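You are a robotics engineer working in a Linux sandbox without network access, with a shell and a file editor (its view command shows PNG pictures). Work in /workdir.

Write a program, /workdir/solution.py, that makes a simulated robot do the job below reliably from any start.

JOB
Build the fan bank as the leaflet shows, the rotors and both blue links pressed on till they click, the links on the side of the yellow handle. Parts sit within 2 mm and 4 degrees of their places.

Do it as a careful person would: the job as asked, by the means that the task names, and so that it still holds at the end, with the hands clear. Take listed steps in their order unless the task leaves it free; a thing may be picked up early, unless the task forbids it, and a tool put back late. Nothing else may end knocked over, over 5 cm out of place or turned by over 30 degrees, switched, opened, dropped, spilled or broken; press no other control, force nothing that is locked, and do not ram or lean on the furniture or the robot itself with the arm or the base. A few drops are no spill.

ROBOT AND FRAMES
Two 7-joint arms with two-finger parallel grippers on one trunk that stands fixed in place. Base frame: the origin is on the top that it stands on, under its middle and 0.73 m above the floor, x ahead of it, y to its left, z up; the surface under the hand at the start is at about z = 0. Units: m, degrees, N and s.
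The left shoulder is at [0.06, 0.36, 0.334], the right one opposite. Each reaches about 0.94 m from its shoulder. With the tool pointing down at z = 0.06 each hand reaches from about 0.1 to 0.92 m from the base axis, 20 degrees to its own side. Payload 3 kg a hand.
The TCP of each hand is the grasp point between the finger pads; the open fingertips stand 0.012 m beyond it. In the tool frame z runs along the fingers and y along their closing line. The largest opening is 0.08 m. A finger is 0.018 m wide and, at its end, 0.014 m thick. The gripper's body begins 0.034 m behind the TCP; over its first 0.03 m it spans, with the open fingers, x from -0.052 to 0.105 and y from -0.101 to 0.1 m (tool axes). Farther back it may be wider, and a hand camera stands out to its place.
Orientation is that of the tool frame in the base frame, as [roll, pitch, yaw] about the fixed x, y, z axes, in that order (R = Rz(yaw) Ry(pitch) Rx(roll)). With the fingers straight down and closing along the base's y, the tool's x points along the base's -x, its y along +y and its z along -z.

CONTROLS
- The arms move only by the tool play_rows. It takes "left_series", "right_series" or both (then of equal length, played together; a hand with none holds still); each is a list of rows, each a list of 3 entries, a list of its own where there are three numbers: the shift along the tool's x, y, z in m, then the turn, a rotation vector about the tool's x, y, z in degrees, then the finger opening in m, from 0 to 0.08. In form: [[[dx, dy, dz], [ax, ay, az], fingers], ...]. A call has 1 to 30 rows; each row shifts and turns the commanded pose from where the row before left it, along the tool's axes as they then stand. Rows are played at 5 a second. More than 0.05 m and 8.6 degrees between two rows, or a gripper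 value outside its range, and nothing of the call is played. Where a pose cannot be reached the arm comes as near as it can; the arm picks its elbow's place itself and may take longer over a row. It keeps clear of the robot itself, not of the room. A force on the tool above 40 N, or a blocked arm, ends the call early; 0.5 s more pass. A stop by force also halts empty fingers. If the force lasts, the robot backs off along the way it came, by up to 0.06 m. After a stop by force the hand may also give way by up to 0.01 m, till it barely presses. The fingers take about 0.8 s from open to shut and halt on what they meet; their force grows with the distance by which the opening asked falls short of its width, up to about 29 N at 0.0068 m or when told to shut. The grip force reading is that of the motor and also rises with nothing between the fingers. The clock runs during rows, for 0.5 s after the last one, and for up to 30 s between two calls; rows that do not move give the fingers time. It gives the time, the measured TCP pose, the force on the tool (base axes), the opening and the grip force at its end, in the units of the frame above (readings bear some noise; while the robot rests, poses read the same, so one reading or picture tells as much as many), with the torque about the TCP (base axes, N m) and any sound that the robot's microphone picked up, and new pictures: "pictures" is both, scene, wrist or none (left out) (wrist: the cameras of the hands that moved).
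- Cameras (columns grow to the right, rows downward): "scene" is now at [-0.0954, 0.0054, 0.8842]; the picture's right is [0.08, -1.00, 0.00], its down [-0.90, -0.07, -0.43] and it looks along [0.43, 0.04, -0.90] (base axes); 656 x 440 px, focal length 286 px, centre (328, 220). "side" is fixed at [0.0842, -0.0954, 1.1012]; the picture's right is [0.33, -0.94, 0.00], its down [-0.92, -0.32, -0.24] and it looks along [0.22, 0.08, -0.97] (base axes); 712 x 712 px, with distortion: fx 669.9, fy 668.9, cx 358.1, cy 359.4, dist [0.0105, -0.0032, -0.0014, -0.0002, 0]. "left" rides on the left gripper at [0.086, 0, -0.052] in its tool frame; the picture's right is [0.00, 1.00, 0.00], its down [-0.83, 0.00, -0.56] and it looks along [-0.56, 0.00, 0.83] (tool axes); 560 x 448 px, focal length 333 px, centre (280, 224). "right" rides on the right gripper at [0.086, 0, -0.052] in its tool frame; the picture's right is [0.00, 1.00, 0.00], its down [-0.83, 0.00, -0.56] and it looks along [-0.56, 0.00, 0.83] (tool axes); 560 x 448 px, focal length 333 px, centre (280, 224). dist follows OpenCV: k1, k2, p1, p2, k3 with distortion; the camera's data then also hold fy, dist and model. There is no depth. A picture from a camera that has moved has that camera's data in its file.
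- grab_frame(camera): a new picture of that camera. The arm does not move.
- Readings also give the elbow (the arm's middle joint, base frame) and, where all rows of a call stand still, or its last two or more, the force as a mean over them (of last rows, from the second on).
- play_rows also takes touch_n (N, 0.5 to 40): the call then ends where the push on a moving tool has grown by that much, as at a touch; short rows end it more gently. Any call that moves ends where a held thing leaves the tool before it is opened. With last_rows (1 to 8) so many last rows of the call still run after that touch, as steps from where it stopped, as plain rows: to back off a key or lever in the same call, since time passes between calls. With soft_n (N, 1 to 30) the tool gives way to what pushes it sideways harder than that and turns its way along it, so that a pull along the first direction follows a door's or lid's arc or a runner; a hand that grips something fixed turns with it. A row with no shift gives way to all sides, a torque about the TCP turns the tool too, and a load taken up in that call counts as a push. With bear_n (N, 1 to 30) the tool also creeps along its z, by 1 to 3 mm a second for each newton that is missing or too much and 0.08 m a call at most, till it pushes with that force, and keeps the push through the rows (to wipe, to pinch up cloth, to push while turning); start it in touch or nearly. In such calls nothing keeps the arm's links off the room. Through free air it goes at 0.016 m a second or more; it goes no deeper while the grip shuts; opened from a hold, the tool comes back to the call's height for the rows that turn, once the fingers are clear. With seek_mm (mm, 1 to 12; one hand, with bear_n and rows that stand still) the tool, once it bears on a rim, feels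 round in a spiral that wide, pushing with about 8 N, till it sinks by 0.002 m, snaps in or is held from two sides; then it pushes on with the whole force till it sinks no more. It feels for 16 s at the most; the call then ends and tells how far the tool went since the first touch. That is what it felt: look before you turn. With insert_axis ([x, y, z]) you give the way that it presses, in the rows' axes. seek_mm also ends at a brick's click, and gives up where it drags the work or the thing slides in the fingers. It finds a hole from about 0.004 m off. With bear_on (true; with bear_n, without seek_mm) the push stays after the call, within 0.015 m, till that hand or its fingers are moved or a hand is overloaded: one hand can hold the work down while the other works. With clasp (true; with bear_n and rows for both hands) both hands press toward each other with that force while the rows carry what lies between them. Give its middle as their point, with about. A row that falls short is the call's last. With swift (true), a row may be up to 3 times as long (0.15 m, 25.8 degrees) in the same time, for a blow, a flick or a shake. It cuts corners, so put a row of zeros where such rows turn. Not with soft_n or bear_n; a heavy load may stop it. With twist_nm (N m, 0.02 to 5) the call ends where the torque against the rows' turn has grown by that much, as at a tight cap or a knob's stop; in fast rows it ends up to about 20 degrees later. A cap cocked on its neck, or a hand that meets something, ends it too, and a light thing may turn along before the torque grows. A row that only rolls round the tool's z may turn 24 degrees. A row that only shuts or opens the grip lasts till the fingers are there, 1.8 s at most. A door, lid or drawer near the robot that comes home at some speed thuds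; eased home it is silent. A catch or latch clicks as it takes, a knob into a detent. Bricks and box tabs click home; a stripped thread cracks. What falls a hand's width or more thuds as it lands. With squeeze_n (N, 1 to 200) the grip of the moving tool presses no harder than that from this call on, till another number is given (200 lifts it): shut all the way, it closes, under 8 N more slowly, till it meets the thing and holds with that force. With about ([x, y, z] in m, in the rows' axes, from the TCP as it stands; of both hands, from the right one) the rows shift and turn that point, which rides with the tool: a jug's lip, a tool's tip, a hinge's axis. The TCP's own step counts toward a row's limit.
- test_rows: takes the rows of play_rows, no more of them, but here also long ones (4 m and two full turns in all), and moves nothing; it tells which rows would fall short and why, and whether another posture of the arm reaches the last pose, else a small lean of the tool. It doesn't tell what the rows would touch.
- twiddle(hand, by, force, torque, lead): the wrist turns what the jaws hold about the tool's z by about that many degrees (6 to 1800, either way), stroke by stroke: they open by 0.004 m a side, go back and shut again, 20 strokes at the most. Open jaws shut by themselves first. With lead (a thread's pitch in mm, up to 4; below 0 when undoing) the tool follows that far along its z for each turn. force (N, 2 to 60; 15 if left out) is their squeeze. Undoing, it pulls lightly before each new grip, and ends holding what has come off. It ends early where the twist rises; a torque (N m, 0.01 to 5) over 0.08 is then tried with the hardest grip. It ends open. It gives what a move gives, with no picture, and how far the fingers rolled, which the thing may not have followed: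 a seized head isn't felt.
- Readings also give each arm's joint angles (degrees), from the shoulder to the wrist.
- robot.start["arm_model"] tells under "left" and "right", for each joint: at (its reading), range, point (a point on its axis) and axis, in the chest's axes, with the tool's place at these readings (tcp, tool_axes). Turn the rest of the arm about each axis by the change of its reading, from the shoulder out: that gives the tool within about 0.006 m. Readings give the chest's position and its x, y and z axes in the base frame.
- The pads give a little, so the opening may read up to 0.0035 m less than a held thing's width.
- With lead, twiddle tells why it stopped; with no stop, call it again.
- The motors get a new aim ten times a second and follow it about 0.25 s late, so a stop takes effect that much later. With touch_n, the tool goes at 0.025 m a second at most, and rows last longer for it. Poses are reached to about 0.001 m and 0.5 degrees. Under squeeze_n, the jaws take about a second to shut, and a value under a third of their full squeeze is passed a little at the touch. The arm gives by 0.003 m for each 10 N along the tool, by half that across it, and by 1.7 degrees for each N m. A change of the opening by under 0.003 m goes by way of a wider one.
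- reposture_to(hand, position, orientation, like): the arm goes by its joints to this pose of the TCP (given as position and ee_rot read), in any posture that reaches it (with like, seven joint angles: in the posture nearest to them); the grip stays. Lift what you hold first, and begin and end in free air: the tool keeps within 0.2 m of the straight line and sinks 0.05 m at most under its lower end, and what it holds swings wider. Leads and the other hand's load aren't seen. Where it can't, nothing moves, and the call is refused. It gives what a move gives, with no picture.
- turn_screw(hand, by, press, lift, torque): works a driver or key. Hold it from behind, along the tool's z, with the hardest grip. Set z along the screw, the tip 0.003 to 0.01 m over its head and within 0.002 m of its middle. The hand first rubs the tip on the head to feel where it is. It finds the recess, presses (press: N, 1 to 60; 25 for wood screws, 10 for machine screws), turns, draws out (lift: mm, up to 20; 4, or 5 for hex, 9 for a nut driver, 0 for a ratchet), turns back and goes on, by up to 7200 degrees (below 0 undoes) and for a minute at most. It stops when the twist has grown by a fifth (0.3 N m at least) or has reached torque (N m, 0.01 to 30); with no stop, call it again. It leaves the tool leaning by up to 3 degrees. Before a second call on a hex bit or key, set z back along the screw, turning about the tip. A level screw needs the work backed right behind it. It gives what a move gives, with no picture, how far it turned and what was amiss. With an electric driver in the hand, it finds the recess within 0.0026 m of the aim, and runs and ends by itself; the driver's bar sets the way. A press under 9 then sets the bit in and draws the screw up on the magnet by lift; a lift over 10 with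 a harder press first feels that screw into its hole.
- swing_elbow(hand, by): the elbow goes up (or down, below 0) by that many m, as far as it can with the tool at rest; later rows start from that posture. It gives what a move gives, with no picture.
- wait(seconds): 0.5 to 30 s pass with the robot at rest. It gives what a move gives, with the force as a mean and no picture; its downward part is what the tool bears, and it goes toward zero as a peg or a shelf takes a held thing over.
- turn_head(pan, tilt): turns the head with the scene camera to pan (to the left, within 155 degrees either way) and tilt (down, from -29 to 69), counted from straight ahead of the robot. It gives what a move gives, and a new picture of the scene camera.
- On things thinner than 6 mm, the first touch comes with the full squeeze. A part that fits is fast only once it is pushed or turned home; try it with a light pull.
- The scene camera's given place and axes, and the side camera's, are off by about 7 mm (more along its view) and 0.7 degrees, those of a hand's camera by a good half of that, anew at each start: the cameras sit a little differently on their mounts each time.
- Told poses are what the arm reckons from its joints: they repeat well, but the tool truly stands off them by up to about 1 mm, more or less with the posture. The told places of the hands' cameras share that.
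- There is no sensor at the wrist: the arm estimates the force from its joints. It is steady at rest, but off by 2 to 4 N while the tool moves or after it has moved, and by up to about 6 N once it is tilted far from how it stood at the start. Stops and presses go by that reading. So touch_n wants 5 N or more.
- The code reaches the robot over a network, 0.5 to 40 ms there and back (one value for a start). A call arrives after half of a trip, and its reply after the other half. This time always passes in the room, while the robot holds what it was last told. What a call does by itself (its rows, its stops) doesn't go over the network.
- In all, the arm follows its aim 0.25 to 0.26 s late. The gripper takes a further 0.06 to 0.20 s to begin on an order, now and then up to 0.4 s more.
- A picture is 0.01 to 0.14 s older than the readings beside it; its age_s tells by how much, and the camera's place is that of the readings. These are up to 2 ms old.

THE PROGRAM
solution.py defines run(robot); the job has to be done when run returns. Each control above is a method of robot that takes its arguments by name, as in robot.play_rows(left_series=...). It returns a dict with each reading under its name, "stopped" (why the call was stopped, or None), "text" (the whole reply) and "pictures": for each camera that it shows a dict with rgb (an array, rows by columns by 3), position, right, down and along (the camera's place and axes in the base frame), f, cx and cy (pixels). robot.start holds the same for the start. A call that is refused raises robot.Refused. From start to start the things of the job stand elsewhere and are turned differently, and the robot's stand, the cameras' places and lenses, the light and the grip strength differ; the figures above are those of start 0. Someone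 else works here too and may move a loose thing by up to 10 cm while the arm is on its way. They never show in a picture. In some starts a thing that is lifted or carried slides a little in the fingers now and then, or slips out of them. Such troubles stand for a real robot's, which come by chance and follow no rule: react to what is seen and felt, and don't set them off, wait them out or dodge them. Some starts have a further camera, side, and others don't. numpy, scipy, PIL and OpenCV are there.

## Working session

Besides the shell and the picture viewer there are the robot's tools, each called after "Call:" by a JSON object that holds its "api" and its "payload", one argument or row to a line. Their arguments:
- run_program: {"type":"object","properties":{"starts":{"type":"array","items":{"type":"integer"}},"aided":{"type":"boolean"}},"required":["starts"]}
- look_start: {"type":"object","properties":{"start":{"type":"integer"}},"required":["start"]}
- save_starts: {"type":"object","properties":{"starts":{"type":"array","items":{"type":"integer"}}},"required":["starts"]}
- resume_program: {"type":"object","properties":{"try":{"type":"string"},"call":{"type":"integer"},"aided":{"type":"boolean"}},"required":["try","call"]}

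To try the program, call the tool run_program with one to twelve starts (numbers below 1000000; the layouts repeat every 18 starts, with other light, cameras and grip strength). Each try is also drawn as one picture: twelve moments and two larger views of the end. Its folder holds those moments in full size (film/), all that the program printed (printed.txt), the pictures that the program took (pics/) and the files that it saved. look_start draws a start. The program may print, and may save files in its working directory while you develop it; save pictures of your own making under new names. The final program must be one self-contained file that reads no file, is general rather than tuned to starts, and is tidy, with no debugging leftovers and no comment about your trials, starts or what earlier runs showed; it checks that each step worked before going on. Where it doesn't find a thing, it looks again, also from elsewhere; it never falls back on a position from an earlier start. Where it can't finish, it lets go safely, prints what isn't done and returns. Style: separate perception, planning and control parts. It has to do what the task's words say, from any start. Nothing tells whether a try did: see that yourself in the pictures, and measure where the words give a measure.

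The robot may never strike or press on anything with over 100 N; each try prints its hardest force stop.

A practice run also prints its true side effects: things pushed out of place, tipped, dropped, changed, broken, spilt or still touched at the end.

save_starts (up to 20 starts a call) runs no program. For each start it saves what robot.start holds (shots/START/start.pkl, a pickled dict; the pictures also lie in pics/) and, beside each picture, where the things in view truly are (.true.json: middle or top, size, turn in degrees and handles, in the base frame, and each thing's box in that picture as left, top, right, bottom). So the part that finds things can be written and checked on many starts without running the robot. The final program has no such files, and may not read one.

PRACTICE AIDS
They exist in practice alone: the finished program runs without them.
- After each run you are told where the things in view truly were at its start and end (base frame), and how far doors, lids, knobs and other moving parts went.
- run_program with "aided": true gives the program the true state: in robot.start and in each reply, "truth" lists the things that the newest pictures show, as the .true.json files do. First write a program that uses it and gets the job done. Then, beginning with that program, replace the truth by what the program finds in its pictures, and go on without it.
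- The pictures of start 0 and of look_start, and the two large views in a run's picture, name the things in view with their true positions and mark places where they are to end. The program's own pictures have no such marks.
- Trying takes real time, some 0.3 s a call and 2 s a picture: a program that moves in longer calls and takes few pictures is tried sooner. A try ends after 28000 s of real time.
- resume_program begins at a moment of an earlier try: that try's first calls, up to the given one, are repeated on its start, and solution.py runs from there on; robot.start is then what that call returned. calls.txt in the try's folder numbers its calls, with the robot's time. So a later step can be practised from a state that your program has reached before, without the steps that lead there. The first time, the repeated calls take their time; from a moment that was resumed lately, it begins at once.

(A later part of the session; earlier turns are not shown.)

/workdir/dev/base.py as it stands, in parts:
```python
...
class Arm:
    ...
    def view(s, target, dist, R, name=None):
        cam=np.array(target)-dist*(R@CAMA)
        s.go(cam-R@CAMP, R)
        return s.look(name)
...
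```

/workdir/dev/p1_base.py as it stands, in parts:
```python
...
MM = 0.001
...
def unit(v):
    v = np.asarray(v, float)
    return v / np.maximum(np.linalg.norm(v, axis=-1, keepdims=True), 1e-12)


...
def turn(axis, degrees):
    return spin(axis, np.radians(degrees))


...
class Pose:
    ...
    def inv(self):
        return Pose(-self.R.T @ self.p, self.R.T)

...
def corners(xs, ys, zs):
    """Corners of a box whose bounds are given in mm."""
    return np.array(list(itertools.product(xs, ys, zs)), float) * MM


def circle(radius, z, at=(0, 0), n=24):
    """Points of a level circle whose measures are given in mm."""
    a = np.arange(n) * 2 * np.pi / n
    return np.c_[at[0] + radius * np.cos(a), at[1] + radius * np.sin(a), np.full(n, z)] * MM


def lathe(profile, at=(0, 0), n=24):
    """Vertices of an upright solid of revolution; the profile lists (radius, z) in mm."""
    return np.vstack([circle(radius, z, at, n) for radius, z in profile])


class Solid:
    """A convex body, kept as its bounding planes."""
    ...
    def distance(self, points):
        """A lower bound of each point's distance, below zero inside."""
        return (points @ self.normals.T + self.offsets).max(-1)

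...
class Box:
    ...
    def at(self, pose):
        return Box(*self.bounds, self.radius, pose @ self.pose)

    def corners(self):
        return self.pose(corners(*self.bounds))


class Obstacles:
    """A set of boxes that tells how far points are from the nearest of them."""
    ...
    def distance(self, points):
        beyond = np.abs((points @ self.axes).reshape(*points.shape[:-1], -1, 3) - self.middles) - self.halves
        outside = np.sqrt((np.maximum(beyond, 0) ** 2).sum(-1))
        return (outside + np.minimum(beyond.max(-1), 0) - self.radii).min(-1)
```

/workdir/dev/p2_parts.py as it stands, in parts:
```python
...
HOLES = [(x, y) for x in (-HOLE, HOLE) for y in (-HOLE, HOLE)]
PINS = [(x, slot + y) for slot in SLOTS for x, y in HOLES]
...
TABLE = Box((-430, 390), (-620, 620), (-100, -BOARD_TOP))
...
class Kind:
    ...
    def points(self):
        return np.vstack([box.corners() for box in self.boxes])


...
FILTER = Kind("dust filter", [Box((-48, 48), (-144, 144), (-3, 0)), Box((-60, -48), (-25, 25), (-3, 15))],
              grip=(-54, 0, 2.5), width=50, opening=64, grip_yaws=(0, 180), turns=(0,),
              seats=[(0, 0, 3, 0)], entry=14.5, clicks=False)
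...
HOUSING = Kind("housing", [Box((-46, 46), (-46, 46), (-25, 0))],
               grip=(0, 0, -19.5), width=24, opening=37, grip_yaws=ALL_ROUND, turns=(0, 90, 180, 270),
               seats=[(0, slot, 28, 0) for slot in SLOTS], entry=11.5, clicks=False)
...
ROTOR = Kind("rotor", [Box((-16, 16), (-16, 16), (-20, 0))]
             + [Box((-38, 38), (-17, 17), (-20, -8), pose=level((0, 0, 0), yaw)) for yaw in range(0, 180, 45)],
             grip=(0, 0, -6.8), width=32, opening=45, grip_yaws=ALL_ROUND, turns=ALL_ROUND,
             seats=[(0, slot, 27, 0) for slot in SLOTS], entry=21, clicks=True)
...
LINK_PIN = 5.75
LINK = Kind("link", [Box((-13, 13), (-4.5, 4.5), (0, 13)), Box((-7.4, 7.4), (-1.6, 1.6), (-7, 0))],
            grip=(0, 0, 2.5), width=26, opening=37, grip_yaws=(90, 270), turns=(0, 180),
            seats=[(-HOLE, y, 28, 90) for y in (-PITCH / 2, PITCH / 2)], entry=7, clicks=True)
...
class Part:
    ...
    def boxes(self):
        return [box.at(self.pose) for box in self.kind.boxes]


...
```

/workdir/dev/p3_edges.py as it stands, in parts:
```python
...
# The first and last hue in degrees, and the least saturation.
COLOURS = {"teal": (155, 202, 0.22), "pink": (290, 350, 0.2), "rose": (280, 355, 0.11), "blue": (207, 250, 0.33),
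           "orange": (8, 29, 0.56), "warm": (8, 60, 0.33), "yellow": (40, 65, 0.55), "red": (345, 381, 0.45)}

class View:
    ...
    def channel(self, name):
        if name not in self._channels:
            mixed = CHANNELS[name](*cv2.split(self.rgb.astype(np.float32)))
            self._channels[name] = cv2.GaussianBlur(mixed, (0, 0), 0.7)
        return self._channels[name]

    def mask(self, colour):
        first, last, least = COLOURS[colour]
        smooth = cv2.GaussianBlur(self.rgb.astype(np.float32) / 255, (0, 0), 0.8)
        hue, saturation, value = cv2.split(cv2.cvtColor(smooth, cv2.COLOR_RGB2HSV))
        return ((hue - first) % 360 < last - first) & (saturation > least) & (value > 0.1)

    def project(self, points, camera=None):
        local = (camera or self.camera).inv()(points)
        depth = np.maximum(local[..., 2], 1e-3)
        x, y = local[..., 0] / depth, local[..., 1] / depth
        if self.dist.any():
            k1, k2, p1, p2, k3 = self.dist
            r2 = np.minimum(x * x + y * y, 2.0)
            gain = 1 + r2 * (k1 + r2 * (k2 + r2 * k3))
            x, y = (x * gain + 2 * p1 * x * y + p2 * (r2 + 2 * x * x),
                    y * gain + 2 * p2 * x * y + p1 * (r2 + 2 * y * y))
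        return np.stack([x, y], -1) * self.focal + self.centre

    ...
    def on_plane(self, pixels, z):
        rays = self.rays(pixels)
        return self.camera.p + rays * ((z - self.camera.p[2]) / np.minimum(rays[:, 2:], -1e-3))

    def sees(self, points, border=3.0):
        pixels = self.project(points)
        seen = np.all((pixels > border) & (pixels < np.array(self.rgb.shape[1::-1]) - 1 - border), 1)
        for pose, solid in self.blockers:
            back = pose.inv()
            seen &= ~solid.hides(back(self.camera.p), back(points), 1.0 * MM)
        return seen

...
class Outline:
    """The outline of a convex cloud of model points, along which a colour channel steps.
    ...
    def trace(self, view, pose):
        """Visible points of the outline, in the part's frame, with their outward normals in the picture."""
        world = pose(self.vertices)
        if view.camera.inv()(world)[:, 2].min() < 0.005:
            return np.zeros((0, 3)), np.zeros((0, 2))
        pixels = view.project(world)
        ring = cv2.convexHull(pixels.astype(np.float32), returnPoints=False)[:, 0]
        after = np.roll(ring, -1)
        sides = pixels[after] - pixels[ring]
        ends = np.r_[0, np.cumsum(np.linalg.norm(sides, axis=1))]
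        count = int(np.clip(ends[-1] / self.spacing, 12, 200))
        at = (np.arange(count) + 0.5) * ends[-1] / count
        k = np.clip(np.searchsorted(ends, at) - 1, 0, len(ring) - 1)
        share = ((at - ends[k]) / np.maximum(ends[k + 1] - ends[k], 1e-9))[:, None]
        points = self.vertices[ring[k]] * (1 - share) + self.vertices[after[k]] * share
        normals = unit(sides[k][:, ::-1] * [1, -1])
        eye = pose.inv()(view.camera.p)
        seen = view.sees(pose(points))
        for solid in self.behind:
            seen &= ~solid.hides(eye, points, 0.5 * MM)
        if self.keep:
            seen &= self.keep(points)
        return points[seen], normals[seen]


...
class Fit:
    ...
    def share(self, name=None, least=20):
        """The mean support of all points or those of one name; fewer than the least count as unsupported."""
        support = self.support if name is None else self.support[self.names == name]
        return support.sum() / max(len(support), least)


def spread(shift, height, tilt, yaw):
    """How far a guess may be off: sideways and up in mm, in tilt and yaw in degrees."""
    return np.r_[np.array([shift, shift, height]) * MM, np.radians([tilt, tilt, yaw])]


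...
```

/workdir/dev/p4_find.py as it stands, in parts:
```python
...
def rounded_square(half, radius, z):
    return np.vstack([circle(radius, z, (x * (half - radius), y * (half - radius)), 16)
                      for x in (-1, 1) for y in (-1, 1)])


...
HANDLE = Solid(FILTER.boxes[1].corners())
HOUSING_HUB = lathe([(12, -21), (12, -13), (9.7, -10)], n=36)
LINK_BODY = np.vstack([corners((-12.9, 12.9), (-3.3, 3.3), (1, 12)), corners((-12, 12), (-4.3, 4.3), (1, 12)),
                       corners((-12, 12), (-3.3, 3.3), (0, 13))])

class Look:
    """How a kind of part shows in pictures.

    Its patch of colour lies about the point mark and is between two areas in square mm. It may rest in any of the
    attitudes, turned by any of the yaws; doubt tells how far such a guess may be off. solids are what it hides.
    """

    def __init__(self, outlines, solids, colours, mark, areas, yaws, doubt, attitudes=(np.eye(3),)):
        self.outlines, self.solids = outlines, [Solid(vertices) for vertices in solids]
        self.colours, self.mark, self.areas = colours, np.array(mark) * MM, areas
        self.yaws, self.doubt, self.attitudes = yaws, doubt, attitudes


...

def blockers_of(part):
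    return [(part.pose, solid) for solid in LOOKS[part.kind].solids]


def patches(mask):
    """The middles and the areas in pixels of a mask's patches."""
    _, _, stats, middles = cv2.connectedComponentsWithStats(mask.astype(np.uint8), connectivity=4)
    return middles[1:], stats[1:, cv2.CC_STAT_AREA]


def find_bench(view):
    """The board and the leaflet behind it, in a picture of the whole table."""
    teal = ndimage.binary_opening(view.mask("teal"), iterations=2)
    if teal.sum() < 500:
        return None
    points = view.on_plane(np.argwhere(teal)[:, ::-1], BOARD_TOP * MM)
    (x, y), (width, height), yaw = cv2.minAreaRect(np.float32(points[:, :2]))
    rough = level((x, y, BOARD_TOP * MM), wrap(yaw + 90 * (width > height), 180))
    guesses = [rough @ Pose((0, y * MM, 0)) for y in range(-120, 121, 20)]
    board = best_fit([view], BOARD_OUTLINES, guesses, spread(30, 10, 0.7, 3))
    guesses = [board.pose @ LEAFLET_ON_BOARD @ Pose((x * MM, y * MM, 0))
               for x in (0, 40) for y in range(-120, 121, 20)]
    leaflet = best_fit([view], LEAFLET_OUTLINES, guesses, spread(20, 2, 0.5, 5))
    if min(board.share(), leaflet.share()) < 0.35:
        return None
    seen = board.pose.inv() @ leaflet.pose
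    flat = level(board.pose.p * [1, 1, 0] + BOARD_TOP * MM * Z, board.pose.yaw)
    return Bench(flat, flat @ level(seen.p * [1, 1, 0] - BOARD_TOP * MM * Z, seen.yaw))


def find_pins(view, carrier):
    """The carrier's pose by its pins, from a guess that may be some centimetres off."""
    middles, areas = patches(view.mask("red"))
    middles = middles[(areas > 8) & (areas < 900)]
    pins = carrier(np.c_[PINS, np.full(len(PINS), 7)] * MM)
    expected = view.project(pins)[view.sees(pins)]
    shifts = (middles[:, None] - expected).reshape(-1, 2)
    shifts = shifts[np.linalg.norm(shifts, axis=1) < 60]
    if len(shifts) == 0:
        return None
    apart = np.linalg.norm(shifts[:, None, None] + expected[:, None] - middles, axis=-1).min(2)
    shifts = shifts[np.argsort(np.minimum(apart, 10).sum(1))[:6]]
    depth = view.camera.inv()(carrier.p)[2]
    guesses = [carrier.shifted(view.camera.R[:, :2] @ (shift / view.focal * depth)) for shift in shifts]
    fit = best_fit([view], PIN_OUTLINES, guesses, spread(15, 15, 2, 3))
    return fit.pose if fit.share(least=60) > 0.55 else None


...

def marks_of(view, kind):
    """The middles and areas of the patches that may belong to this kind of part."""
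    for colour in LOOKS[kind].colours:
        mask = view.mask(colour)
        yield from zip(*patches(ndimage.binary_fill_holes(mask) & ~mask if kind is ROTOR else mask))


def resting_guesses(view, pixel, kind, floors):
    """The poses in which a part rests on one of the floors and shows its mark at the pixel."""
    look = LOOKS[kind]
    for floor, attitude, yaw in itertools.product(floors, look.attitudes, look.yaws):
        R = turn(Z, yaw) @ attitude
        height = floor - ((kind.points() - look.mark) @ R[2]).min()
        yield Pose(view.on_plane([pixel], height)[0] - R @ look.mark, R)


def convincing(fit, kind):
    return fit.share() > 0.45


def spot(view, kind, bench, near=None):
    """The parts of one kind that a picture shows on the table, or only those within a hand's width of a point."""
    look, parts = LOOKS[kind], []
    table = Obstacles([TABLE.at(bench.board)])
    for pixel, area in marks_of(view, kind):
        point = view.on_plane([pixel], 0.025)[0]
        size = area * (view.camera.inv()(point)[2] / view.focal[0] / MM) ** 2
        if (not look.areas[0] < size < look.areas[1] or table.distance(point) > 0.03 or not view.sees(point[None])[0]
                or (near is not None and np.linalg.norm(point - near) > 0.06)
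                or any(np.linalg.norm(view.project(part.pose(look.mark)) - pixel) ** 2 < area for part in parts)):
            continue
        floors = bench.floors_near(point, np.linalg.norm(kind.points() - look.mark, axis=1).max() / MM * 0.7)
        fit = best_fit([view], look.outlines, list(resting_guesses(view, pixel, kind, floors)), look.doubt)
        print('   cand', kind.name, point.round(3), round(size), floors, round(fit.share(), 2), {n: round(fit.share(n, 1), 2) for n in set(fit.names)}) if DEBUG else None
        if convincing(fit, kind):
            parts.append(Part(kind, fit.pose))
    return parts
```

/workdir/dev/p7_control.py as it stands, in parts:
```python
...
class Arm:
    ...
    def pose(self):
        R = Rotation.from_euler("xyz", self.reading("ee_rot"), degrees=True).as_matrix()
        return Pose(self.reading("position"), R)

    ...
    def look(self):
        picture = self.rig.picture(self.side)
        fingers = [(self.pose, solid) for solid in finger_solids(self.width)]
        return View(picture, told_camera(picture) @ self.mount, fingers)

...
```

View /workdir/v/a.png

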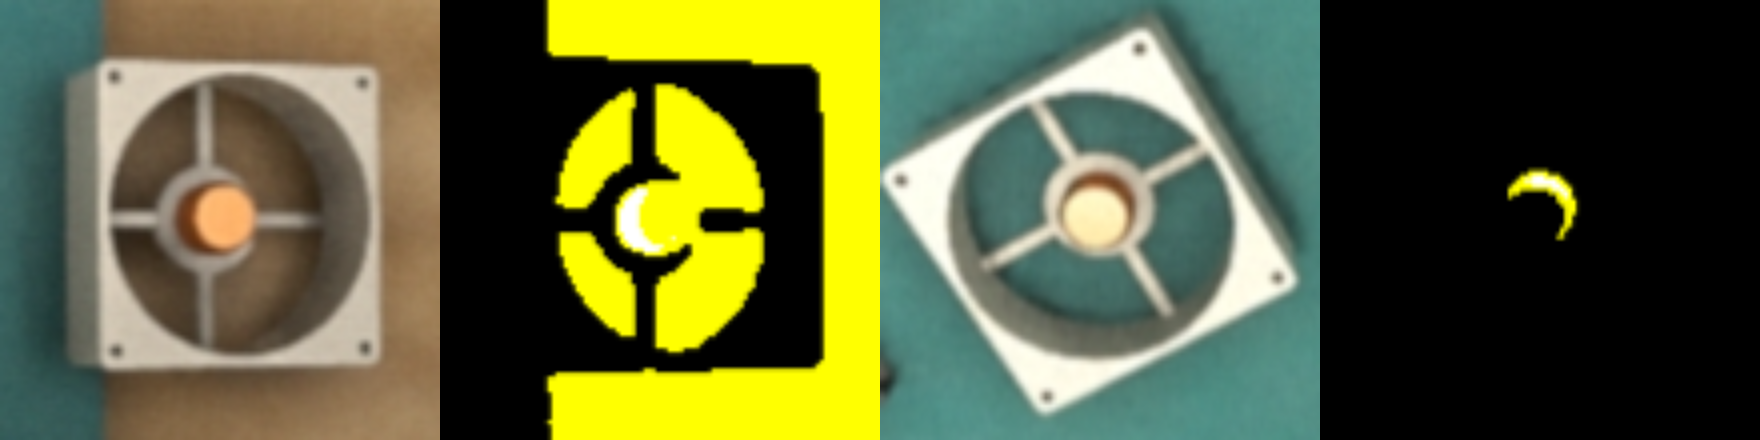

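```bash
cd /workdir && python - <<'E'
s=open('dev/p4_find.py').read()
a=s.index("class Look:"); b=s.index("def blockers_of")
s=s[:a]+'''def patches(mask):
    """The middles and the areas in pixels of a mask's patches."""
    _, _, stats, middles = cv2.connectedComponentsWithStats(mask.astype(np.uint8), connectivity=4)
    return middles[1:], stats[1:, cv2.CC_STAT_AREA]


def by_colour(colour, least, most):
    """A finder of the pixels amid patches of that colour, with an area between these in square mm."""
    def find(view, table):
        return [pixel for pixel, area in zip(*patches(view.mask(colour)))
                if least < area * (view.depth(view.on_plane([pixel], 0.025)[0]) / view.focal[0] / MM) ** 2 < most]
    return find


def by_ring(channel, radius, height, cell):
    """A finder of the pixels amid level rings at about that height, across which the channel rises outward."""
    span = np.arange(-round(radius / cell) - 4, round(radius / cell) + 5)
    across = np.stack(np.meshgrid(span, span, indexing="ij"), -1)
    ring = np.exp(-((np.linalg.norm(across, axis=-1) - radius / cell) / 1.5) ** 2)
    kernel = np.float32(unit(across) * (ring / ring.sum())[..., None])

    def find(view, table):
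        xs, ys = (np.arange(*bounds, cell) for bounds in table.bounds[:2])
        grid = table.pose(np.stack([*np.meshgrid(xs, ys, indexing="ij"), np.zeros((len(xs), len(ys)))], -1) * MM)
        grid[..., 2] = height * MM
        pixels = np.float32(view.project(grid))
        flat = cv2.remap(view.channel(channel), pixels, None, cv2.INTER_LINEAR)
        slope = np.stack(np.gradient(cv2.GaussianBlur(flat, (0, 0), 1.0)), -1)
        slope /= np.linalg.norm(slope, axis=-1, keepdims=True) + 3.0
        votes = sum(cv2.filter2D(slope[..., k], -1, kernel[..., k]) for k in (0, 1))
        peaks = (votes > RING_VOTES) & (votes == ndimage.maximum_filter(votes, 2 * round(radius / cell)))
        print('   votes', channel, np.sort(votes[peaks])[::-1].round(2)) if DEBUG else None
        return pixels[peaks][np.argsort(-votes[peaks])[:8]]
    return find


RING_VOTES = 0.2


class Look:
    """How a kind of part shows in pictures.

    The finder gives pixels where its point mark may be. It may rest in any of the attitudes, turned by any of the
    yaws; doubt tells how far such a guess may be off. solids are the bodies with which it hides other things.
    """

    def __init__(self, outlines, solids, finder, mark, yaws, doubt, attitudes=(np.eye(3),)):
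        self.outlines, self.solids = outlines, [Solid(vertices) for vertices in solids]
        self.finder, self.mark = finder, np.array(mark) * MM
        self.yaws, self.doubt, self.attitudes = yaws, doubt, attitudes


LOOKS = {
    FILTER: Look([Outline("plate", FILTER.boxes[0].corners(), "teal", -1, behind=[HANDLE], spacing=6),
                  Outline("handle", HANDLE.vertices, "yellow", 1, spacing=2)]
                 + [Outline("hole", circle(2.5, 0, at), "light", -1, behind=[HANDLE], spacing=2) for at in PINS],
                 [box.corners() for box in FILTER.boxes], by_colour("yellow", 200, 2500), (-54, 0, 8),
                 range(0, 360, 15), spread(6, 2, 2, 8)),
    HOUSING: Look([Outline("top", rounded_square(46, 3, 0), "white", 1),
                   Outline("bore", circle(43.75, 0, n=72), "white", -1),
                   Outline("hub", HOUSING_HUB, "red", 1, spacing=2)]
                  + [Outline("hole", circle(2.15, 0, at), "white", -1, spacing=1.5) for at in HOLES],
                  [HOUSING.points()], by_ring("white", 43.75, 35, 2.0), (0, 0, 0),
                  range(0, 90, 15), spread(5, 6, 8, 10)),
    ROTOR: Look([Outline("label", circle(11.15, 0, n=48), "pink", -1, spacing=1.5),
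                 Outline("cap", lathe([(15.2, 0), (16, -0.8)], n=48), "light", 0)],
                [np.vstack([circle(16, 0), lathe([(42, -8), (42, -20)])])], by_ring("pink", 11.15, 32, 1.2),
                (0, 0, 0), (0,), spread(5, 1, 1.5, 0.01)),
    LINK: Look([Outline("body", LINK_BODY, "blue", 1, spacing=1.5)]
               + [Outline("pin", lathe([(1.5, 0), (1.6, -3.5), (0.6, -7)], (x, 0), 12), "gold", 1,
                          behind=[Solid(LINK_BODY)], spacing=1.5) for x in (-LINK_PIN, LINK_PIN)],
               [LINK.points()], by_colour("blue", 60, 750), (0, 0, 6.5), range(0, 360, 30), spread(3, 0.6, 1.5, 15),
               attitudes=(np.eye(3), turn(X, 90), turn(X, 180), turn(Y, 90))),
}


'''+s[b:]
a=s.index("def patches(mask)",s.index("def blockers_of")); b=s.index("def find_bench")
s=s[:a]+s[b:]
a=s.index("def marks_of"); b=s.index("def resting_guesses")
s=s[:a]+s[b:]
a=s.index("    table = Obstacles([TABLE.at"); b=s.index("        floors = bench.floors_near")
s=s[:a]+'''    table = TABLE.at(bench.board)
    for pixel in look.finder(view, table):
        point = view.on_plane([pixel], 0.025)[0]
        if (Obstacles([table]).distance(point) > 0.03 or not view.sees(point[None])[0]
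                or (near is not None and np.linalg.norm(point - near) > 0.06)):
            continue
'''+s[b:]
s=s.replace("point.round(3), round(size), floors, round(fit.share(), 2), {n: round(fit.share(n, 1), 2) for n in set(fit.names)})","point.round(3), round(fit.share(), 2), ' '.join('%s %.2f' % (n, fit.share(n, 1)) for n in sorted(set(fit.names))))")
s=s.replace("depth = view.camera.inv()(carrier.p)[2]","depth = view.depth(carrier.p)")
open('dev/p4_find.py','w').write(s)
s=open('dev/p3_edges.py').read()
s=s.replace('''"pink": (290, 350, 0.2), "rose": (280, 355, 0.11), "blue": (207, 250, 0.33),
           "orange": (8, 29, 0.56), "warm": (8, 60, 0.33),''','''"blue": (207, 250, 0.33),''')
s=s.replace('''    def project(self, points, camera=None):''','''    def depth(self, points):
        return self.camera.inv()(points)[..., 2]

    def project(self, points, camera=None):''')
s=s.replace("view.camera.inv()(world)[:, 2].min()","view.depth(world).min()")
open('dev/p3_edges.py','w').write(s)
E
python dev/t_f2.py 'over*' d | grep -v "cand link" | grep -v "cand dust"| grep -v "cand.*\] 0\.[789]"  | awk '/cand|votes/{print;next}{print $1,$2,$3, gsub(/housing/,""), gsub(/rotor/,""), gsub(/link/,"")}' | cut -c1-130
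```

```text
   votes white [0.7  0.7  0.45 0.43 0.39 0.3  0.29 0.28 0.25 0.24 0.24 0.23 0.23 0.21 0.21]
   cand housing [0.508 0.584 0.025] 0.15 bore 0.03 hole 0.69 hub 0.24 top 0.03
   cand housing [0.172 0.584 0.025] 0.12 bore 0.10 hole 0.08 hub 0.14 top 0.15
   cand housing [0.438 0.555 0.025] 0.15 bore 0.22 hole 0.41 hub 0.00 top 0.02
   votes pink [0.41 0.36 0.33 0.33 0.33 0.33 0.32 0.32 0.32 0.32 0.32 0.31 0.3  0.3  0.29 0.29 0.29 0.29 0.29 0.29 0.28 0.28 0.28 
0.23 0.22 0.21 0 0 0
   cand rotor [ 0.225 -0.048  0.025] 0.2 cap 0.26 label 0.17
   cand rotor [0.333 0.359 0.025] 0.34 cap 0.30 label 0.36
   cand rotor [0.361 0.354 0.025] 0.33 cap 0.33 label 0.33
   cand rotor [0.402 0.226 0.025] 0.33 cap 0.48 label 0.23
   cand rotor [0.323 0.372 0.025] 0.3 cap 0.44 label 0.19
   cand rotor [0.387 0.219 0.025] 0.31 cap 0.46 label 0.20
   cand rotor [0.365 0.27  0.025] 0.36 cap 0.37 label 0.35
_start0 over_left 3.5s 3 0 0
   votes white [0.46 0.4  0.37 0.3  0.28 0.27 0.27 0.26 0.25 0.25 0.25 0.24 0.24 0.23 0.22 0.22]
   cand housing [ 0.496 -0.615  0.025] 0.08 bore 0.03 hole 0.23 hub 0.15 top 0.03
   cand housing [ 0.239 -0.388  0.025] 0.22 bore 0.26 hole 0.12 hub 0.06 top 0.28
   cand housing [ 0.233 -0.584  0.025] 0.1 bore 0.12 hole 0.11 hub 0.00 top 0.11
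   cand housing [ 0.485 -0.203  0.025] 0.18 bore 0.16 hole 0.31 hub 0.05 top 0.18
   cand housing [ 0.245 -0.287  0.025] 0.23 bore 0.25 hole 0.10 hub 0.00 top 0.36
   cand housing [ 0.362 -0.586  0.025] 0.08 bore 0.18 hole 0.15 hub 0.00 top 0.01
   votes pink [0.77 0.76 0.74 0.4  0.35 0.33 0.32 0.31 0.31 0.29 0.28 0.28 0.28 0.28 0.27 0.27 0.27 0.27 0.26 0.26 0.26 0.26 0.24 
0.21 0.21 0.21 0 0 0
   cand rotor [0.229 0.003 0.025] 0.19 cap 0.19 label 0.19
   cand rotor [0.401 0.003 0.025] 0.14 cap 0.14 label 0.14
   cand rotor [ 0.404 -0.02   0.025] 0.21 cap 0.16 label 0.25
   cand rotor [ 0.295 -0.411  0.025] 0.24 cap 0.14 label 0.31
_start0 over_right 4.4s 0 3 2
   votes white [0.72 0.68 0.42 0.42 0.34 0.3  0.28 0.27 0.27 0.24 0.23 0.23 0.23 0.23 0.22 0.22 0.22 0.21 0.21 0.21 0.2 ]
   cand housing [-0.008 -0.022  0.025] 0.16 bore 0.30 hole 0.27 hub 0.00 top 0.05
   cand housing [0.521 0.303 0.025] 0.03 bore 0.02 hole 0.10 hub 0.00 top 0.03
   cand housing [0.386 0.406 0.025] 0.09 bore 0.15 hole 0.25 hub 0.00 top 0.00
   votes pink [0.39 0.36 0.31 0.31 0.29 0.29 0.29 0.29 0.28 0.28 0.27 0.27 0.26 0.25 0.25 0.25 0.24 0.24 0.23 0.23 0.22 0.22 0.21]
   cand rotor [0.172 0.077 0.025] 0.31 cap 0.53 label 0.15
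   cand rotor [ 0.178 -0.186  0.025] 0.19 cap 0.28 label 0.12
   cand rotor [0.206 0.096 0.025] 0.35 cap 0.40 label 0.31
   cand rotor [0.198 0.083 0.025] 0.24 cap 0.29 label 0.20
   cand rotor [0.2   0.122 0.025] 0.32 cap 0.40 label 0.26
   cand rotor [ 0.344 -0.064  0.025] 0.18 cap 0.10 label 0.24
   cand rotor [0.408 0.161 0.025] 0.27 cap 0.39 label 0.18
_start1 over_left 1.4s 3 0 0
   votes white [0.39 0.38 0.32 0.3  0.28 0.28 0.28 0.27 0.26 0.26 0.26 0.25 0.25 0.24 0.2 ]
   cand housing [ 0.439 -0.772  0.025] 0.11 bore 0.01 hole 0.37 hub 0.22 top 0.02
   cand housing [ 0.195 -0.438  0.025] 0.2 bore 0.16 hole 0.25 hub 0.00 top 0.27
   cand housing [ 0.189 -0.536  0.025] 0.2 bore 0.21 hole 0.24 hub 0.05 top 0.22
   cand housing [ 0.066 -0.229  0.025] 0.14 bore 0.12 hole 0.14 hub 0.00 top 0.20
   cand housing [ 0.185 -0.735  0.025] 0.09 bore 0.08 hole 0.04 hub 0.00 top 0.15
   cand housing [ 0.181 -0.374  0.025] 0.15 bore 0.20 hole 0.27 hub 0.00 top 0.09
   votes pink [0.78 0.76 0.76 0.41 0.36 0.35 0.35 0.32 0.3  0.29 0.28 0.28 0.28 0.27 0.27 0.27 0.27 0.26 0.26 0.26 0.26 0.25 0.25 
0.21 0.2 0.2 0 0 0
   cand rotor [ 0.176 -0.13   0.025] 0.19 cap 0.17 label 0.21
   cand rotor [ 0.352 -0.169  0.025] 0.25 cap 0.23 label 0.26
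   cand rotor [ 0.352 -0.138  0.025] 0.26 cap 0.24 label 0.28
_start1 over_right 4.7s 0 3 2
   votes white [0.71 0.7  0.69 0.41 0.4  0.37 0.3  0.29 0.28 0.27 0.24 0.24 0.23 0.23 0.22 0.22 0.21]
   cand housing [0.443 0.531 0.025] 0.08 bore 0.01 hole 0.46 hub 0.13 top 0.01
   cand housing [ 0.433 -0.047  0.025] 0.15 bore 0.02 hole 0.19 hub 0.00 top 0.30
   cand housing [0.113 0.533 0.025] 0.08 bore 0.03 hole 0.29 hub 0.15 top 0.01
   votes pink [0.36 0.32 0.31 0.31 0.31 0.3  0.29 0.29 0.29 0.29 0.29 0.28 0.28 0.28 0.28 0.28 0.28 0.28 0.28 0.27 0.27 0.27 0.27 
0.24 0.24 0.24 0 0 0
   cand rotor [ 0.178 -0.099  0.025] 0.21 cap 0.29 label 0.16
   cand rotor [0.351 0.183 0.025] 0.32 cap 0.37 label 0.29
   cand rotor [0.249 0.191 0.025] 0.33 cap 0.34 label 0.33
   cand rotor [0.222 0.14  0.025] 0.27 cap 0.43 label 0.15
   cand rotor [0.261 0.18  0.025] 0.31 cap 0.30 label 0.32
   cand rotor [0.305 0.291 0.025] 0.32 cap 0.37 label 0.28
   cand rotor [0.402 0.164 0.025] 0.34 cap 0.47 label 0.24
   cand rotor [0.444 0.094 0.025] 0.15 cap 0.06 label 0.22
start10 over_left 3.9s 3 0 0
   votes white [0.37 0.34 0.32 0.3  0.25 0.24 0.24 0.24 0.24 0.23 0.22 0.21]
   cand housing [ 0.448 -0.664  0.025] 0.06 bore 0.00 hole 0.19 hub 0.16 top 0.01
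   cand housing [ 0.435 -0.08   0.025] 0.14 bore 0.07 hole 0.20 hub 0.00 top 0.24
   cand housing [ 0.189 -0.438  0.025] 0.21 bore 0.19 hole 0.21 hub 0.05 top 0.28
   cand housing [ 0.253 -0.166  0.025] 0.31 bore 0.32 hole 0.14 hub 0.00 top 0.49
   cand housing [ 0.187 -0.364  0.025] 0.12 bore 0.18 hole 0.24 hub 0.00 top 0.05
   cand housing [ 0.286 -0.35   0.025] 0.14 bore 0.19 hole 0.28 hub 0.00 top 0.09
   votes pink [0.74 0.73 0.72 0.34 0.3  0.3  0.28 0.28 0.27 0.26 0.26 0.26 0.26 0.25 0.25 0.24 0.24 0.24 0.24 0.23 0.23 0.23 0.22 
   cand rotor [ 0.174 -0.025  0.025] 0.21 cap 0.25 label 0.19
   cand rotor [ 0.35  -0.067  0.025] 0.24 cap 0.19 label 0.28
   cand rotor [ 0.244 -0.459  0.025] 0.21 cap 0.10 label 0.28
   cand rotor [ 0.346 -0.038  0.025] 0.24 cap 0.17 label 0.29
start10 over_right 4.5s 0 3 2
   votes white [0.72 0.7  0.67 0.43 0.41 0.39 0.32 0.32 0.28 0.26 0.24 0.23 0.23 0.22 0.22]
   cand housing [0.505 0.683 0.025] 0.1 bore 0.04 hole 0.52 hub 0.13 top 0.01
   cand housing [0.165 0.683 0.025] 0.12 bore 0.09 hole 0.31 hub 0.16 top 0.03
   cand housing [0.485 0.103 0.025] 0.23 bore 0.12 hole 0.19 hub 0.00 top 0.45
   votes pink [0.41 0.37 0.34 0.33 0.32 0.32 0.32 0.31 0.31 0.31 0.31 0.31 0.3  0.3  0.3  0.3  0.29 0.29 0.29 0.29 0.29 0.29 0.29 
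0.28 0.27 0.27 0 0 0
   cand rotor [0.225 0.05  0.025] 0.26 cap 0.35 label 0.20
   cand rotor [0.27  0.482 0.025] 0.41 cap 0.49 label 0.35
   cand rotor [0.222 0.482 0.025] 0.27 cap 0.22 label 0.30
   cand rotor [0.271 0.289 0.025] 0.31 cap 0.45 label 0.20
   cand rotor [0.299 0.292 0.025] 0.32 cap 0.35 label 0.29
   cand rotor [0.449 0.316 0.025] 0.27 cap 0.47 label 0.13
   cand rotor [0.463 0.325 0.025] 0.37 cap 0.49 label 0.29
   cand rotor [0.293 0.451 0.025] 0.31 cap 0.42 label 0.22
start13 over_left 3.5s 3 0 0
   votes white [0.4  0.39 0.28 0.28 0.27 0.26 0.26 0.26 0.25 0.25 0.23 0.22 0.22 0.21 0.21 0.21 0.21 0.2 ]
   cand housing [ 0.302 -0.018  0.025] 0.32 bore 0.41 hole 0.54 hub 0.00 top 0.26
   cand housing [ 0.608 -0.393  0.025] 0.06 bore 0.11 hole 0.14 hub 0.00 top 0.03
   cand housing [ 0.233 -0.483  0.025] 0.11 bore 0.11 hole 0.09 hub 0.00 top 0.17
   cand housing [ 0.356 -0.231  0.025] 0.14 bore 0.16 hole 0.14 hub 0.00 top 0.17
   cand housing [ 0.569 -0.18   0.025] 0.11 bore 0.05 hole 0.12 hub 0.00 top 0.19
   votes pink [0.77 0.76 0.75 0.4  0.37 0.36 0.33 0.31 0.29 0.28 0.28 0.28 0.28 0.27 0.27 0.27 0.27 0.27 0.26 0.26 0.26 0.24 0.23 
0.21 0.21 0.2 0 0 0
   cand rotor [0.225 0.117 0.025] 0.2 cap 0.17 label 0.22
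   cand rotor [0.381 0.206 0.025] 0.11 cap 0.31 label 0.00
   cand rotor [ 0.292 -0.311  0.025] 0.2 cap 0.08 label 0.29
start13 over_right 1.6s 0 3 2
   votes white [0.71 0.7  0.44 0.36 0.35 0.31 0.28 0.28 0.28 0.27 0.26 0.25 0.24 0.23 0.22 0.22 0.21]
   cand housing [0.491 0.58  0.025] 0.08 bore 0.02 hole 0.48 hub 0.14 top 0.00
   cand housing [0.391 0.578 0.025] 0.07 bore 0.05 hole 0.19 hub 0.12 top 0.03
   cand housing [0.168 0.582 0.025] 0.09 bore 0.06 hole 0.08 hub 0.14 top 0.10
   votes pink [0.47 0.45 0.41 0.38 0.36 0.36 0.34 0.33 0.32 0.32 0.32 0.32 0.32 0.32 0.32 0.31 0.31 0.31 0.31 0.3  0.3  0.3  0.29 
0.21 0.21 0.21 0 0 0
   cand rotor [ 0.505 -0.048  0.025] 0.21 cap 0.27 label 0.18
   cand rotor [ 0.505 -0.035  0.025] 0.26 cap 0.10 label 0.35
   cand rotor [ 0.232 -0.051  0.025] 0.24 cap 0.38 label 0.16
   cand rotor [0.495 0.26  0.025] 0.3 cap 0.42 label 0.22
   cand rotor [0.467 0.253 0.025] 0.35 cap 0.42 label 0.30
   cand rotor [0.301 0.24  0.025] 0.32 cap 0.27 label 0.36
   cand rotor [0.274 0.188 0.025] 0.28 cap 0.43 label 0.17
   cand rotor [0.302 0.188 0.025] 0.34 cap 0.44 label 0.27
_start3 over_left 2.3s 3 0 0
   votes white [0.38 0.37 0.34 0.32 0.3  0.28 0.27 0.27 0.26 0.26 0.26 0.25 0.25 0.24 0.22 0.2  0.2  0.2 ]
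   cand housing [ 0.467 -0.592  0.025] 0.08 bore 0.20 hole 0.12 hub 0.00 top 0.02
   cand housing [ 0.483 -0.029  0.025] 0.14 bore 0.17 hole 0.20 hub 0.00 top 0.13
   cand housing [ 0.303 -0.119  0.025] 0.33 bore 0.36 hole 0.17 hub 0.00 top 0.48
   cand housing [ 0.244 -0.289  0.025] 0.16 bore 0.24 hole 0.12 hub 0.00 top 0.16
   cand housing [ 0.237 -0.389  0.025] 0.23 bore 0.28 hole 0.10 hub 0.04 top 0.33
   votes pink [0.78 0.78 0.74 0.47 0.45 0.42 0.41 0.32 0.31 0.31 0.3  0.3  0.3  0.3  0.3  0.29 0.29 0.29 0.28 0.28 0.28 0.27 0.27 
0.23 0.23 0.23 0 0 0
   cand rotor [ 0.501 -0.018  0.025] 0.39 cap 0.23 label 0.50
   cand rotor [0.226 0.022 0.025] 0.2 cap 0.21 label 0.19
   cand rotor [ 0.293 -0.411  0.025] 0.26 cap 0.18 label 0.32
_start3 over_right 1.9s 0 3 2
   votes white [0.7  0.49 0.45 0.41 0.37 0.36 0.29 0.28 0.28 0.28 0.26 0.26 0.25 0.25 0.25 0.23 0.22 0.21 0.21 0.21 0.21 0.21 0.21
   cand housing [0.55  0.144 0.025] 0.26 bore 0.15 hole 0.21 hub 0.00 top 0.46
   votes pink [0.37 0.37 0.37 0.34 0.34 0.34 0.33 0.33 0.33 0.32 0.32 0.32 0.31 0.3  0.29 0.29 0.28 0.28 0.27 0.26 0.26 0.25 0.25 
0.21 0.2 0.2 0 0 0
   cand rotor [0.219 0.223 0.025] 0.35 cap 0.43 label 0.29
   cand rotor [0.305 0.116 0.025] 0.39 cap 0.41 label 0.37
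   cand rotor [0.346 0.154 0.025] 0.37 cap 0.38 label 0.36
   cand rotor [0.344 0.102 0.025] 0.38 cap 0.38 label 0.38
   cand rotor [ 0.22  -0.135  0.025] 0.31 cap 0.31 label 0.32
   cand rotor [0.31  0.144 0.025] 0.26 cap 0.30 label 0.24
   cand rotor [0.357 0.115 0.025] 0.39 cap 0.41 label 0.38
_start6 over_left 1.1s 3 0 0
   votes white [0.42 0.37 0.34 0.3  0.29 0.28 0.28 0.27 0.27 0.26 0.25 0.25 0.24 0.22]
   cand housing [ 0.508 -0.71   0.025] 0.08 bore 0.02 hole 0.39 hub 0.16 top 0.00
   cand housing [ 0.305 -0.216  0.025] 0.33 bore 0.33 hole 0.20 hub 0.00 top 0.49
   cand housing [ 0.233 -0.686  0.025] 0.12 bore 0.08 hole 0.13 hub 0.00 top 0.19
   cand housing [ 0.239 -0.415  0.025] 0.16 bore 0.19 hole 0.27 hub 0.00 top 0.13
   cand housing [ 0.237 -0.487  0.025] 0.22 bore 0.21 hole 0.27 hub 0.07 top 0.24
   cand housing [ 0.131 -0.684  0.025] 0.1 bore 0.14 hole 0.30 hub 0.00 top 0.01
   votes pink [0.8  0.78 0.75 0.43 0.38 0.37 0.35 0.34 0.34 0.32 0.32 0.3  0.29 0.29 0.29 0.28 0.28 0.28 0.27 0.27 0.25 0.25 0.23 
0.21 0.21 0.21 0 0 0
   cand rotor [ 0.224 -0.083  0.025] 0.21 cap 0.27 label 0.18
   cand rotor [ 0.224 -0.147  0.025] 0.33 cap 0.31 label 0.34
   cand rotor [ 0.396 -0.084  0.025] 0.18 cap 0.20 label 0.15
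   cand rotor [ 0.225 -0.198  0.025] 0.28 cap 0.34 label 0.23
_start6 over_right 2.8s 0 3 2
   votes white [0.68 0.68 0.65 0.44 0.4  0.34 0.31 0.28 0.27 0.26 0.25 0.25 0.24 0.24 0.23 0.2 ]
   cand housing [0.467 0.639 0.025] 0.13 bore 0.03 hole 0.54 hub 0.22 top 0.01
   cand housing [0.481 0.042 0.025] 0.15 bore 0.13 hole 0.27 hub 0.00 top 0.16
   cand housing [0.175 0.636 0.025] 0.1 bore 0.07 hole 0.29 hub 0.15 top 0.01
   votes pink [0.48 0.45 0.43 0.4  0.31 0.31 0.31 0.3  0.3  0.3  0.3  0.3  0.3  0.3  0.29 0.29 0.28 0.28 0.28 0.28 0.28 0.28 0.27 
0.22 0.22 0.21 0 0 0
   cand rotor [0.5   0.041 0.025] 0.4 cap 0.22 label 0.52
   cand rotor [ 0.495 -0.003  0.025] 0.38 cap 0.36 label 0.39
   cand rotor [ 0.225 -0.     0.025] 0.24 cap 0.31 label 0.20
   cand rotor [0.273 0.238 0.025] 0.25 cap 0.41 label 0.13
   cand rotor [ 0.375 -0.002  0.025] 0.18 cap 0.21 label 0.16
   cand rotor [0.479 0.309 0.025] 0.31 cap 0.30 label 0.31
   cand rotor [0.3   0.289 0.025] 0.32 cap 0.29 label 0.34
_start8 over_left 1.3s 3 0 0
   votes white [0.45 0.4  0.38 0.31 0.31 0.3  0.29 0.27 0.27 0.27 0.26 0.25 0.24 0.23 0.23 0.22 0.22 0.2 ]
   cand housing [ 0.497 -0.564  0.025] 0.07 bore 0.00 hole 0.27 hub 0.20 top 0.01
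   cand housing [ 0.235 -0.536  0.025] 0.11 bore 0.07 hole 0.14 hub 0.00 top 0.17
   cand housing [ 0.239 -0.339  0.025] 0.24 bore 0.31 hole 0.15 hub 0.01 top 0.31
   cand housing [ 0.362 -0.536  0.025] 0.09 bore 0.17 hole 0.13 hub 0.00 top 0.03
   cand housing [ 0.245 -0.238  0.025] 0.18 bore 0.20 hole 0.28 hub 0.00 top 0.18
   cand housing [ 0.303 -0.068  0.025] 0.32 bore 0.33 hole 0.19 hub 0.00 top 0.49
   votes pink [0.79 0.79 0.77 0.43 0.43 0.42 0.31 0.31 0.31 0.3  0.3  0.3  0.29 0.29 0.28 0.28 0.28 0.28 0.27 0.27 0.27 0.26 0.26 
0.21 0.21 0.21 0 0 0
   cand rotor [0.499 0.058 0.025] 0.34 cap 0.33 label 0.65
   cand rotor [0.225 0.059 0.025] 0.19 cap 0.24 label 0.16
   cand rotor [ 0.296 -0.361  0.025] 0.23 cap 0.17 label 0.28
   cand rotor [0.384 0.059 0.025] 0.19 cap 0.14 label 0.22
_start8 over_right 3.1s 0 3 2
```

```bash
cd /workdir && python - <<'E'
s=open('dev/p4_find.py').read()
s=s.replace("cv2.INTER_LINEAR)","cv2.INTER_LINEAR, borderMode=cv2.BORDER_REPLICATE)")
s=s.replace("        print('   votes', channel, np.sort(votes[peaks])[::-1].round(2)) if DEBUG else None\n","")
s=s.replace("RING_VOTES = 0.2\n\n\n","").replace("RING_VOTES","least").replace("def by_ring(channel, radius, height, cell)","def by_ring(channel, radius, height, cell, least)")
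s=s.replace('43.75, 35, 2.0)','43.75, 35, 2.0, 0.27)').replace('11.15, 32, 1.2)','11.15, 32, 1.2, 0.36)').replace("fit.share() > 0.45","fit.share() > 0.55")
open('dev/p4_find.py','w').write(s)
E
python dev/t_f2.py '[hfrl]*[0-9]' d | awk '/cand/{c=c" ["$0"]"; sub(/.*\] /,"",$0); sc=sc" <"$0">"; next}{print $0, sc; sc=""}' | cut -c1-175
```

```text
_start0 filter3 2.7s | dust filter d[ 0.3 -0.6 -0.9] dyaw -0.4 tilt 0/0  <0.62 handle 0.65 hole 0.75 plate 0.38>
_start0 housing0 0.3s | housing d[-0.5 -0.4 -0.7] dyaw -0.2 tilt 0/0  <0.86 bore 0.87 hole 0.96 hub 0.70 top 0.89>
_start0 housing1 0.2s | housing d[-0.3  0.  -0.5] dyaw 0.1 tilt 0/0  <0.85 bore 0.88 hole 0.96 hub 0.62 top 0.87>
_start0 housing2 0.0s |  
_start0 link4 0.4s | link d[-0.6 -0.4 -0.2] dyaw -0.1 tilt 88/90  <0.84 body 0.93 pin 0.57>
_start0 link5 0.4s | link d[-0.5 -0.6 -0.1] dyaw -0.9 tilt 89/90  <0.66 body 0.75 pin 0.43>
_start0 link7 0.8s | link d[-0.4 -0.2 -0. ] dyaw -1.6 tilt 89/90  <0.62 body 0.68 pin 0.42>
_start0 link8 0.8s | link d[-0.2 -0.4 -0. ] dyaw -1.3 tilt 89/90  <0.65 body 0.70 pin 0.49>
_start0 rotor6 0.2s | rotor d[-0.4 -1.3 -0.5] dyaw -0.0 tilt 0/0  <0.85 cap 0.71 label 0.94>
_start1 filter3 2.7s | dust filter d[ 0.2 -0.9 -9.2] dyaw -0.5 tilt 14/0  <0.69 handle 0.78 hole 0.80 plate 0.04>
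_start1 housing0 0.3s | housing d[-0.2  0.  -1. ] dyaw -1.7 tilt 13/14  <0.91 bore 0.93 hole 0.95 hub 0.82 top 0.91>
_start1 housing1 0.3s | housing d[-0.2  0.  -1.1] dyaw 0.2 tilt 0/0  <0.89 bore 0.92 hole 0.98 hub 0.72 top 0.91>
_start1 housing2 0.3s | housing d[-0.2  0.3 -1. ] dyaw 0.4 tilt 0/0  <0.86 bore 0.92 hole 0.98 hub 0.72 top 0.82>
_start1 link4 0.8s | link d[-0.   1.4  1.1] dyaw -0.7 tilt 2/0  <0.81 body 0.89 pin 0.00>
_start1 link5 0.8s | link d[-0.3  1.4  0.8] dyaw -0.8 tilt 3/0  <0.78 body 0.85 pin 0.00>
_start1 link6 0.4s | link d[-0.9 -0.4  0.1] dyaw 0.6 tilt 89/90  <0.72 body 0.76 pin 0.62>
_start1 link7 0.4s | link d[-0.9 -0.7  0.2] dyaw 0.2 tilt 90/90  <0.7 body 0.76 pin 0.57>
_start1 rotor8 0.1s | rotor d[-0.6  0.2 -0.6] dyaw 0.0 tilt 0/0  <0.89 cap 0.83 label 0.93>
start10 filter3 2.6s | dust filter d[ 0.2  0.4 -1.3] dyaw 0.3 tilt 0/0  <0.62 handle 0.68 hole 0.85 plate 0.26>
start10 housing0 0.3s | housing d[-0.2  0.5 -1.1] dyaw -0.1 tilt 0/0  <0.89 bore 0.89 hole 0.99 hub 0.80 top 0.91>
start10 housing1 0.2s | housing d[-0.   0.3 -0.7] dyaw 0.3 tilt 0/0  <0.89 bore 0.89 hole 0.97 hub 0.73 top 0.92>
start10 housing2 0.2s | housing d[-0.   0.2 -1. ] dyaw 0.3 tilt 0/0  <0.86 bore 0.91 hole 0.99 hub 0.69 top 0.87>
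start10 link5 0.4s | link d[ 0.6  1.5 -0. ] dyaw 0.3 tilt 89/90  <0.65 body 0.77 pin 0.24>
start10 link6 0.4s | link d[0.3 1.6 0.1] dyaw 0.2 tilt 91/90  <0.69 body 0.81 pin 0.04>
start10 link7 0.4s | link d[-0.6  0.2  0.3] dyaw 0.4 tilt 3/0  <0.84 body 0.90 pin 0.00>
start10 link8 0.4s | link d[-0.7  0.2  0.4] dyaw 0.1 tilt 2/0  <0.81 body 0.88 pin 0.00>
start10 rotor4 0.1s | rotor d[-0.1  0.7 -0.2] dyaw 0.0 tilt 0/0  <0.83 cap 0.67 label 0.95>
start13 filter3 2.7s | dust filter d[-0.3  0.6 -1.3] dyaw 0.3 tilt 0/0  <0.63 handle 0.73 hole 0.82 plate 0.27>
start13 housing0 0.3s | housing d[-0.6  0.6 -0.6] dyaw 0.5 tilt 0/0  <0.88 bore 0.94 hole 0.99 hub 0.60 top 0.93>
start13 housing1 0.2s | housing d[-0.7  0.6 -0.6] dyaw -0.1 tilt 0/0  <0.9 bore 0.94 hole 0.96 hub 0.68 top 0.93>
start13 housing2 0.3s |   <0.1 bore 0.06 hole 0.41 hub 0.00 top 0.04>
start13 link4 0.4s | link d[-1.4 -0.2  0.8] dyaw 0.9 tilt 2/0  <0.92 body 0.92>
start13 link5 0.4s | link d[-1.6 -0.2  0.9] dyaw 1.2 tilt 3/0  <0.94 body 0.94>
start13 link7 0.4s | link d[-0.1  1.8  0.9] dyaw 0.4 tilt 2/0  <0.92 body 0.92>
start13 link8 0.4s | link d[0.3 1.6 1.1] dyaw 0.6 tilt 2/0  <0.9 body 0.90>
start13 rotor6 0.2s | rotor d[-1.1  0.7 -0.4] dyaw -0.0 tilt 0/0  <0.89 cap 0.81 label 0.95>
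_start3 filter3 1.2s |   <0.51 handle 0.48 hole 0.09 plate 0.89>
_start3 housing0 0.3s | housing d[-0.1 -0.6 -0. ] dyaw 0.8 tilt 10/10  <0.72 bore 0.91 hole 0.85 hub 0.51 top 0.60>
_start3 housing1 0.3s | housing d[-0.5 -0.7 -1.1] dyaw 0.8 tilt 0/0  <0.78 bore 0.88 hole 0.94 hub 0.62 top 0.68>
_start3 housing2 0.0s |  
_start3 link5 0.8s | link d[-0.8  0.1 -0.1] dyaw 0.3 tilt 89/90 | link d[-0.8  0.6  0.5] dyaw -0.4 tilt 88/90  <0.74 body 0.76 pin 0.62> <0.68 body 0.70 pin 0.62>
_start3 link6 0.8s | link d[ 0.2 -0.2 -0.8] dyaw 0.3 tilt 91/90  <0.55 body 0.62 pin 0.32> <0.69 body 0.71 pin 0.62>
_start3 link7 0.8s | link d[ 7.1  0.4 -0.7] dyaw 0.6 tilt 91/90 | link d[-0.5 -0.1 -0.6] dyaw 0.4 tilt 91/90  <0.62 body 0.73 pin 0.00> <0.73 body 0.73 pin 0.69>
_start3 link8 0.8s | link d[-0.3  0.3 -0.1] dyaw -0.3 tilt 89/90 | link d[-0.5  0.2 -0.5] dyaw 0.4 tilt 91/90  <0.64 body 0.73 pin 0.32> <0.75 body 0.76 pin 0.72>
_start3 rotor4 0.1s | rotor d[ 0.6 -0.3 -0.6] dyaw -0.0 tilt 0/0  <0.88 cap 0.77 label 0.96>
_start6 filter3 2.6s | dust filter d[-94.7  -0.2  -6.8] dyaw -179.9 tilt 6/0  <0.6 handle 0.96 hole 0.02 plate 0.00>
_start6 housing0 0.3s |   <0.33 bore 0.28 hole 0.18 hub 0.18 top 0.52>
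_start6 housing1 0.2s | housing d[-0.6 -0.2 -0.7] dyaw -0.0 tilt 0/0  <0.92 bore 0.97 hole 0.94 hub 0.73 top 0.96>
_start6 housing2 0.3s | housing d[ 0.1 -0.5  0.1] dyaw 0.0 tilt 11/11  <0.89 bore 0.96 hole 0.93 hub 0.59 top 0.95>
_start6 link4 0.7s | link d[-1.   0.4  0.1] dyaw -0.7 tilt 90/90  <0.76 body 0.79 pin 0.68>
_start6 link5 0.7s | link d[-1.   0.1  0. ] dyaw -1.1 tilt 90/90  <0.76 body 0.80 pin 0.65>
_start6 link7 0.7s | link d[-0.7  0.  -0.1] dyaw 0.7 tilt 90/90  <0.66 body 0.78 pin 0.31>
_start6 link8 0.7s | link d[-0.6 -0.   0. ] dyaw -0.1 tilt 91/90  <0.69 body 0.78 pin 0.44>
_start6 rotor6 0.1s | rotor d[-0.5 -0.7 -0.4] dyaw 0.0 tilt 0/0  <0.86 cap 0.72 label 0.96>
_start8 filter3 1.8s | dust filter d[  2.6   1.6 -13.7] dyaw -2.8 tilt 16/0  <0.61 handle 0.80 hole 0.42 plate 0.02>
_start8 housing0 0.3s | housing d[-0.8  0.  -0.2] dyaw -0.1 tilt 0/0  <0.91 bore 0.94 hole 0.95 hub 0.70 top 0.96>
_start8 housing1 0.3s | housing d[ 0.3  0.3 -0.7] dyaw -0.2 tilt 0/0  <0.9 bore 0.93 hole 0.96 hub 0.71 top 0.93>
_start8 housing2 0.2s | housing d[-0.9  0.1 -0.3] dyaw 0.2 tilt 0/0  <0.9 bore 0.95 hole 0.95 hub 0.69 top 0.93>
_start8 link4 0.4s | link d[ 0.7 -0.2  0.5] dyaw -0.2 tilt 89/90  <0.86 body 0.95 pin 0.50>
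_start8 link5 0.4s | link d[ 0.9 -0.8 -0.2] dyaw -0.5 tilt 90/90  <0.92 body 0.95 pin 0.84>
_start8 link7 0.8s | link d[0.7 0.7 0.8] dyaw 0.6 tilt 91/90  <0.83 body 0.88 pin 0.59>
_start8 link8 0.7s | link d[0.8 0.  0.5] dyaw -1.0 tilt 92/90  <0.77 body 0.85 pin 0.35>
_start8 rotor6 0.1s | rotor d[ 1.2 -0.7 -0.3] dyaw 0.0 tilt 0/0  <0.91 cap 0.85 label 0.96>
```

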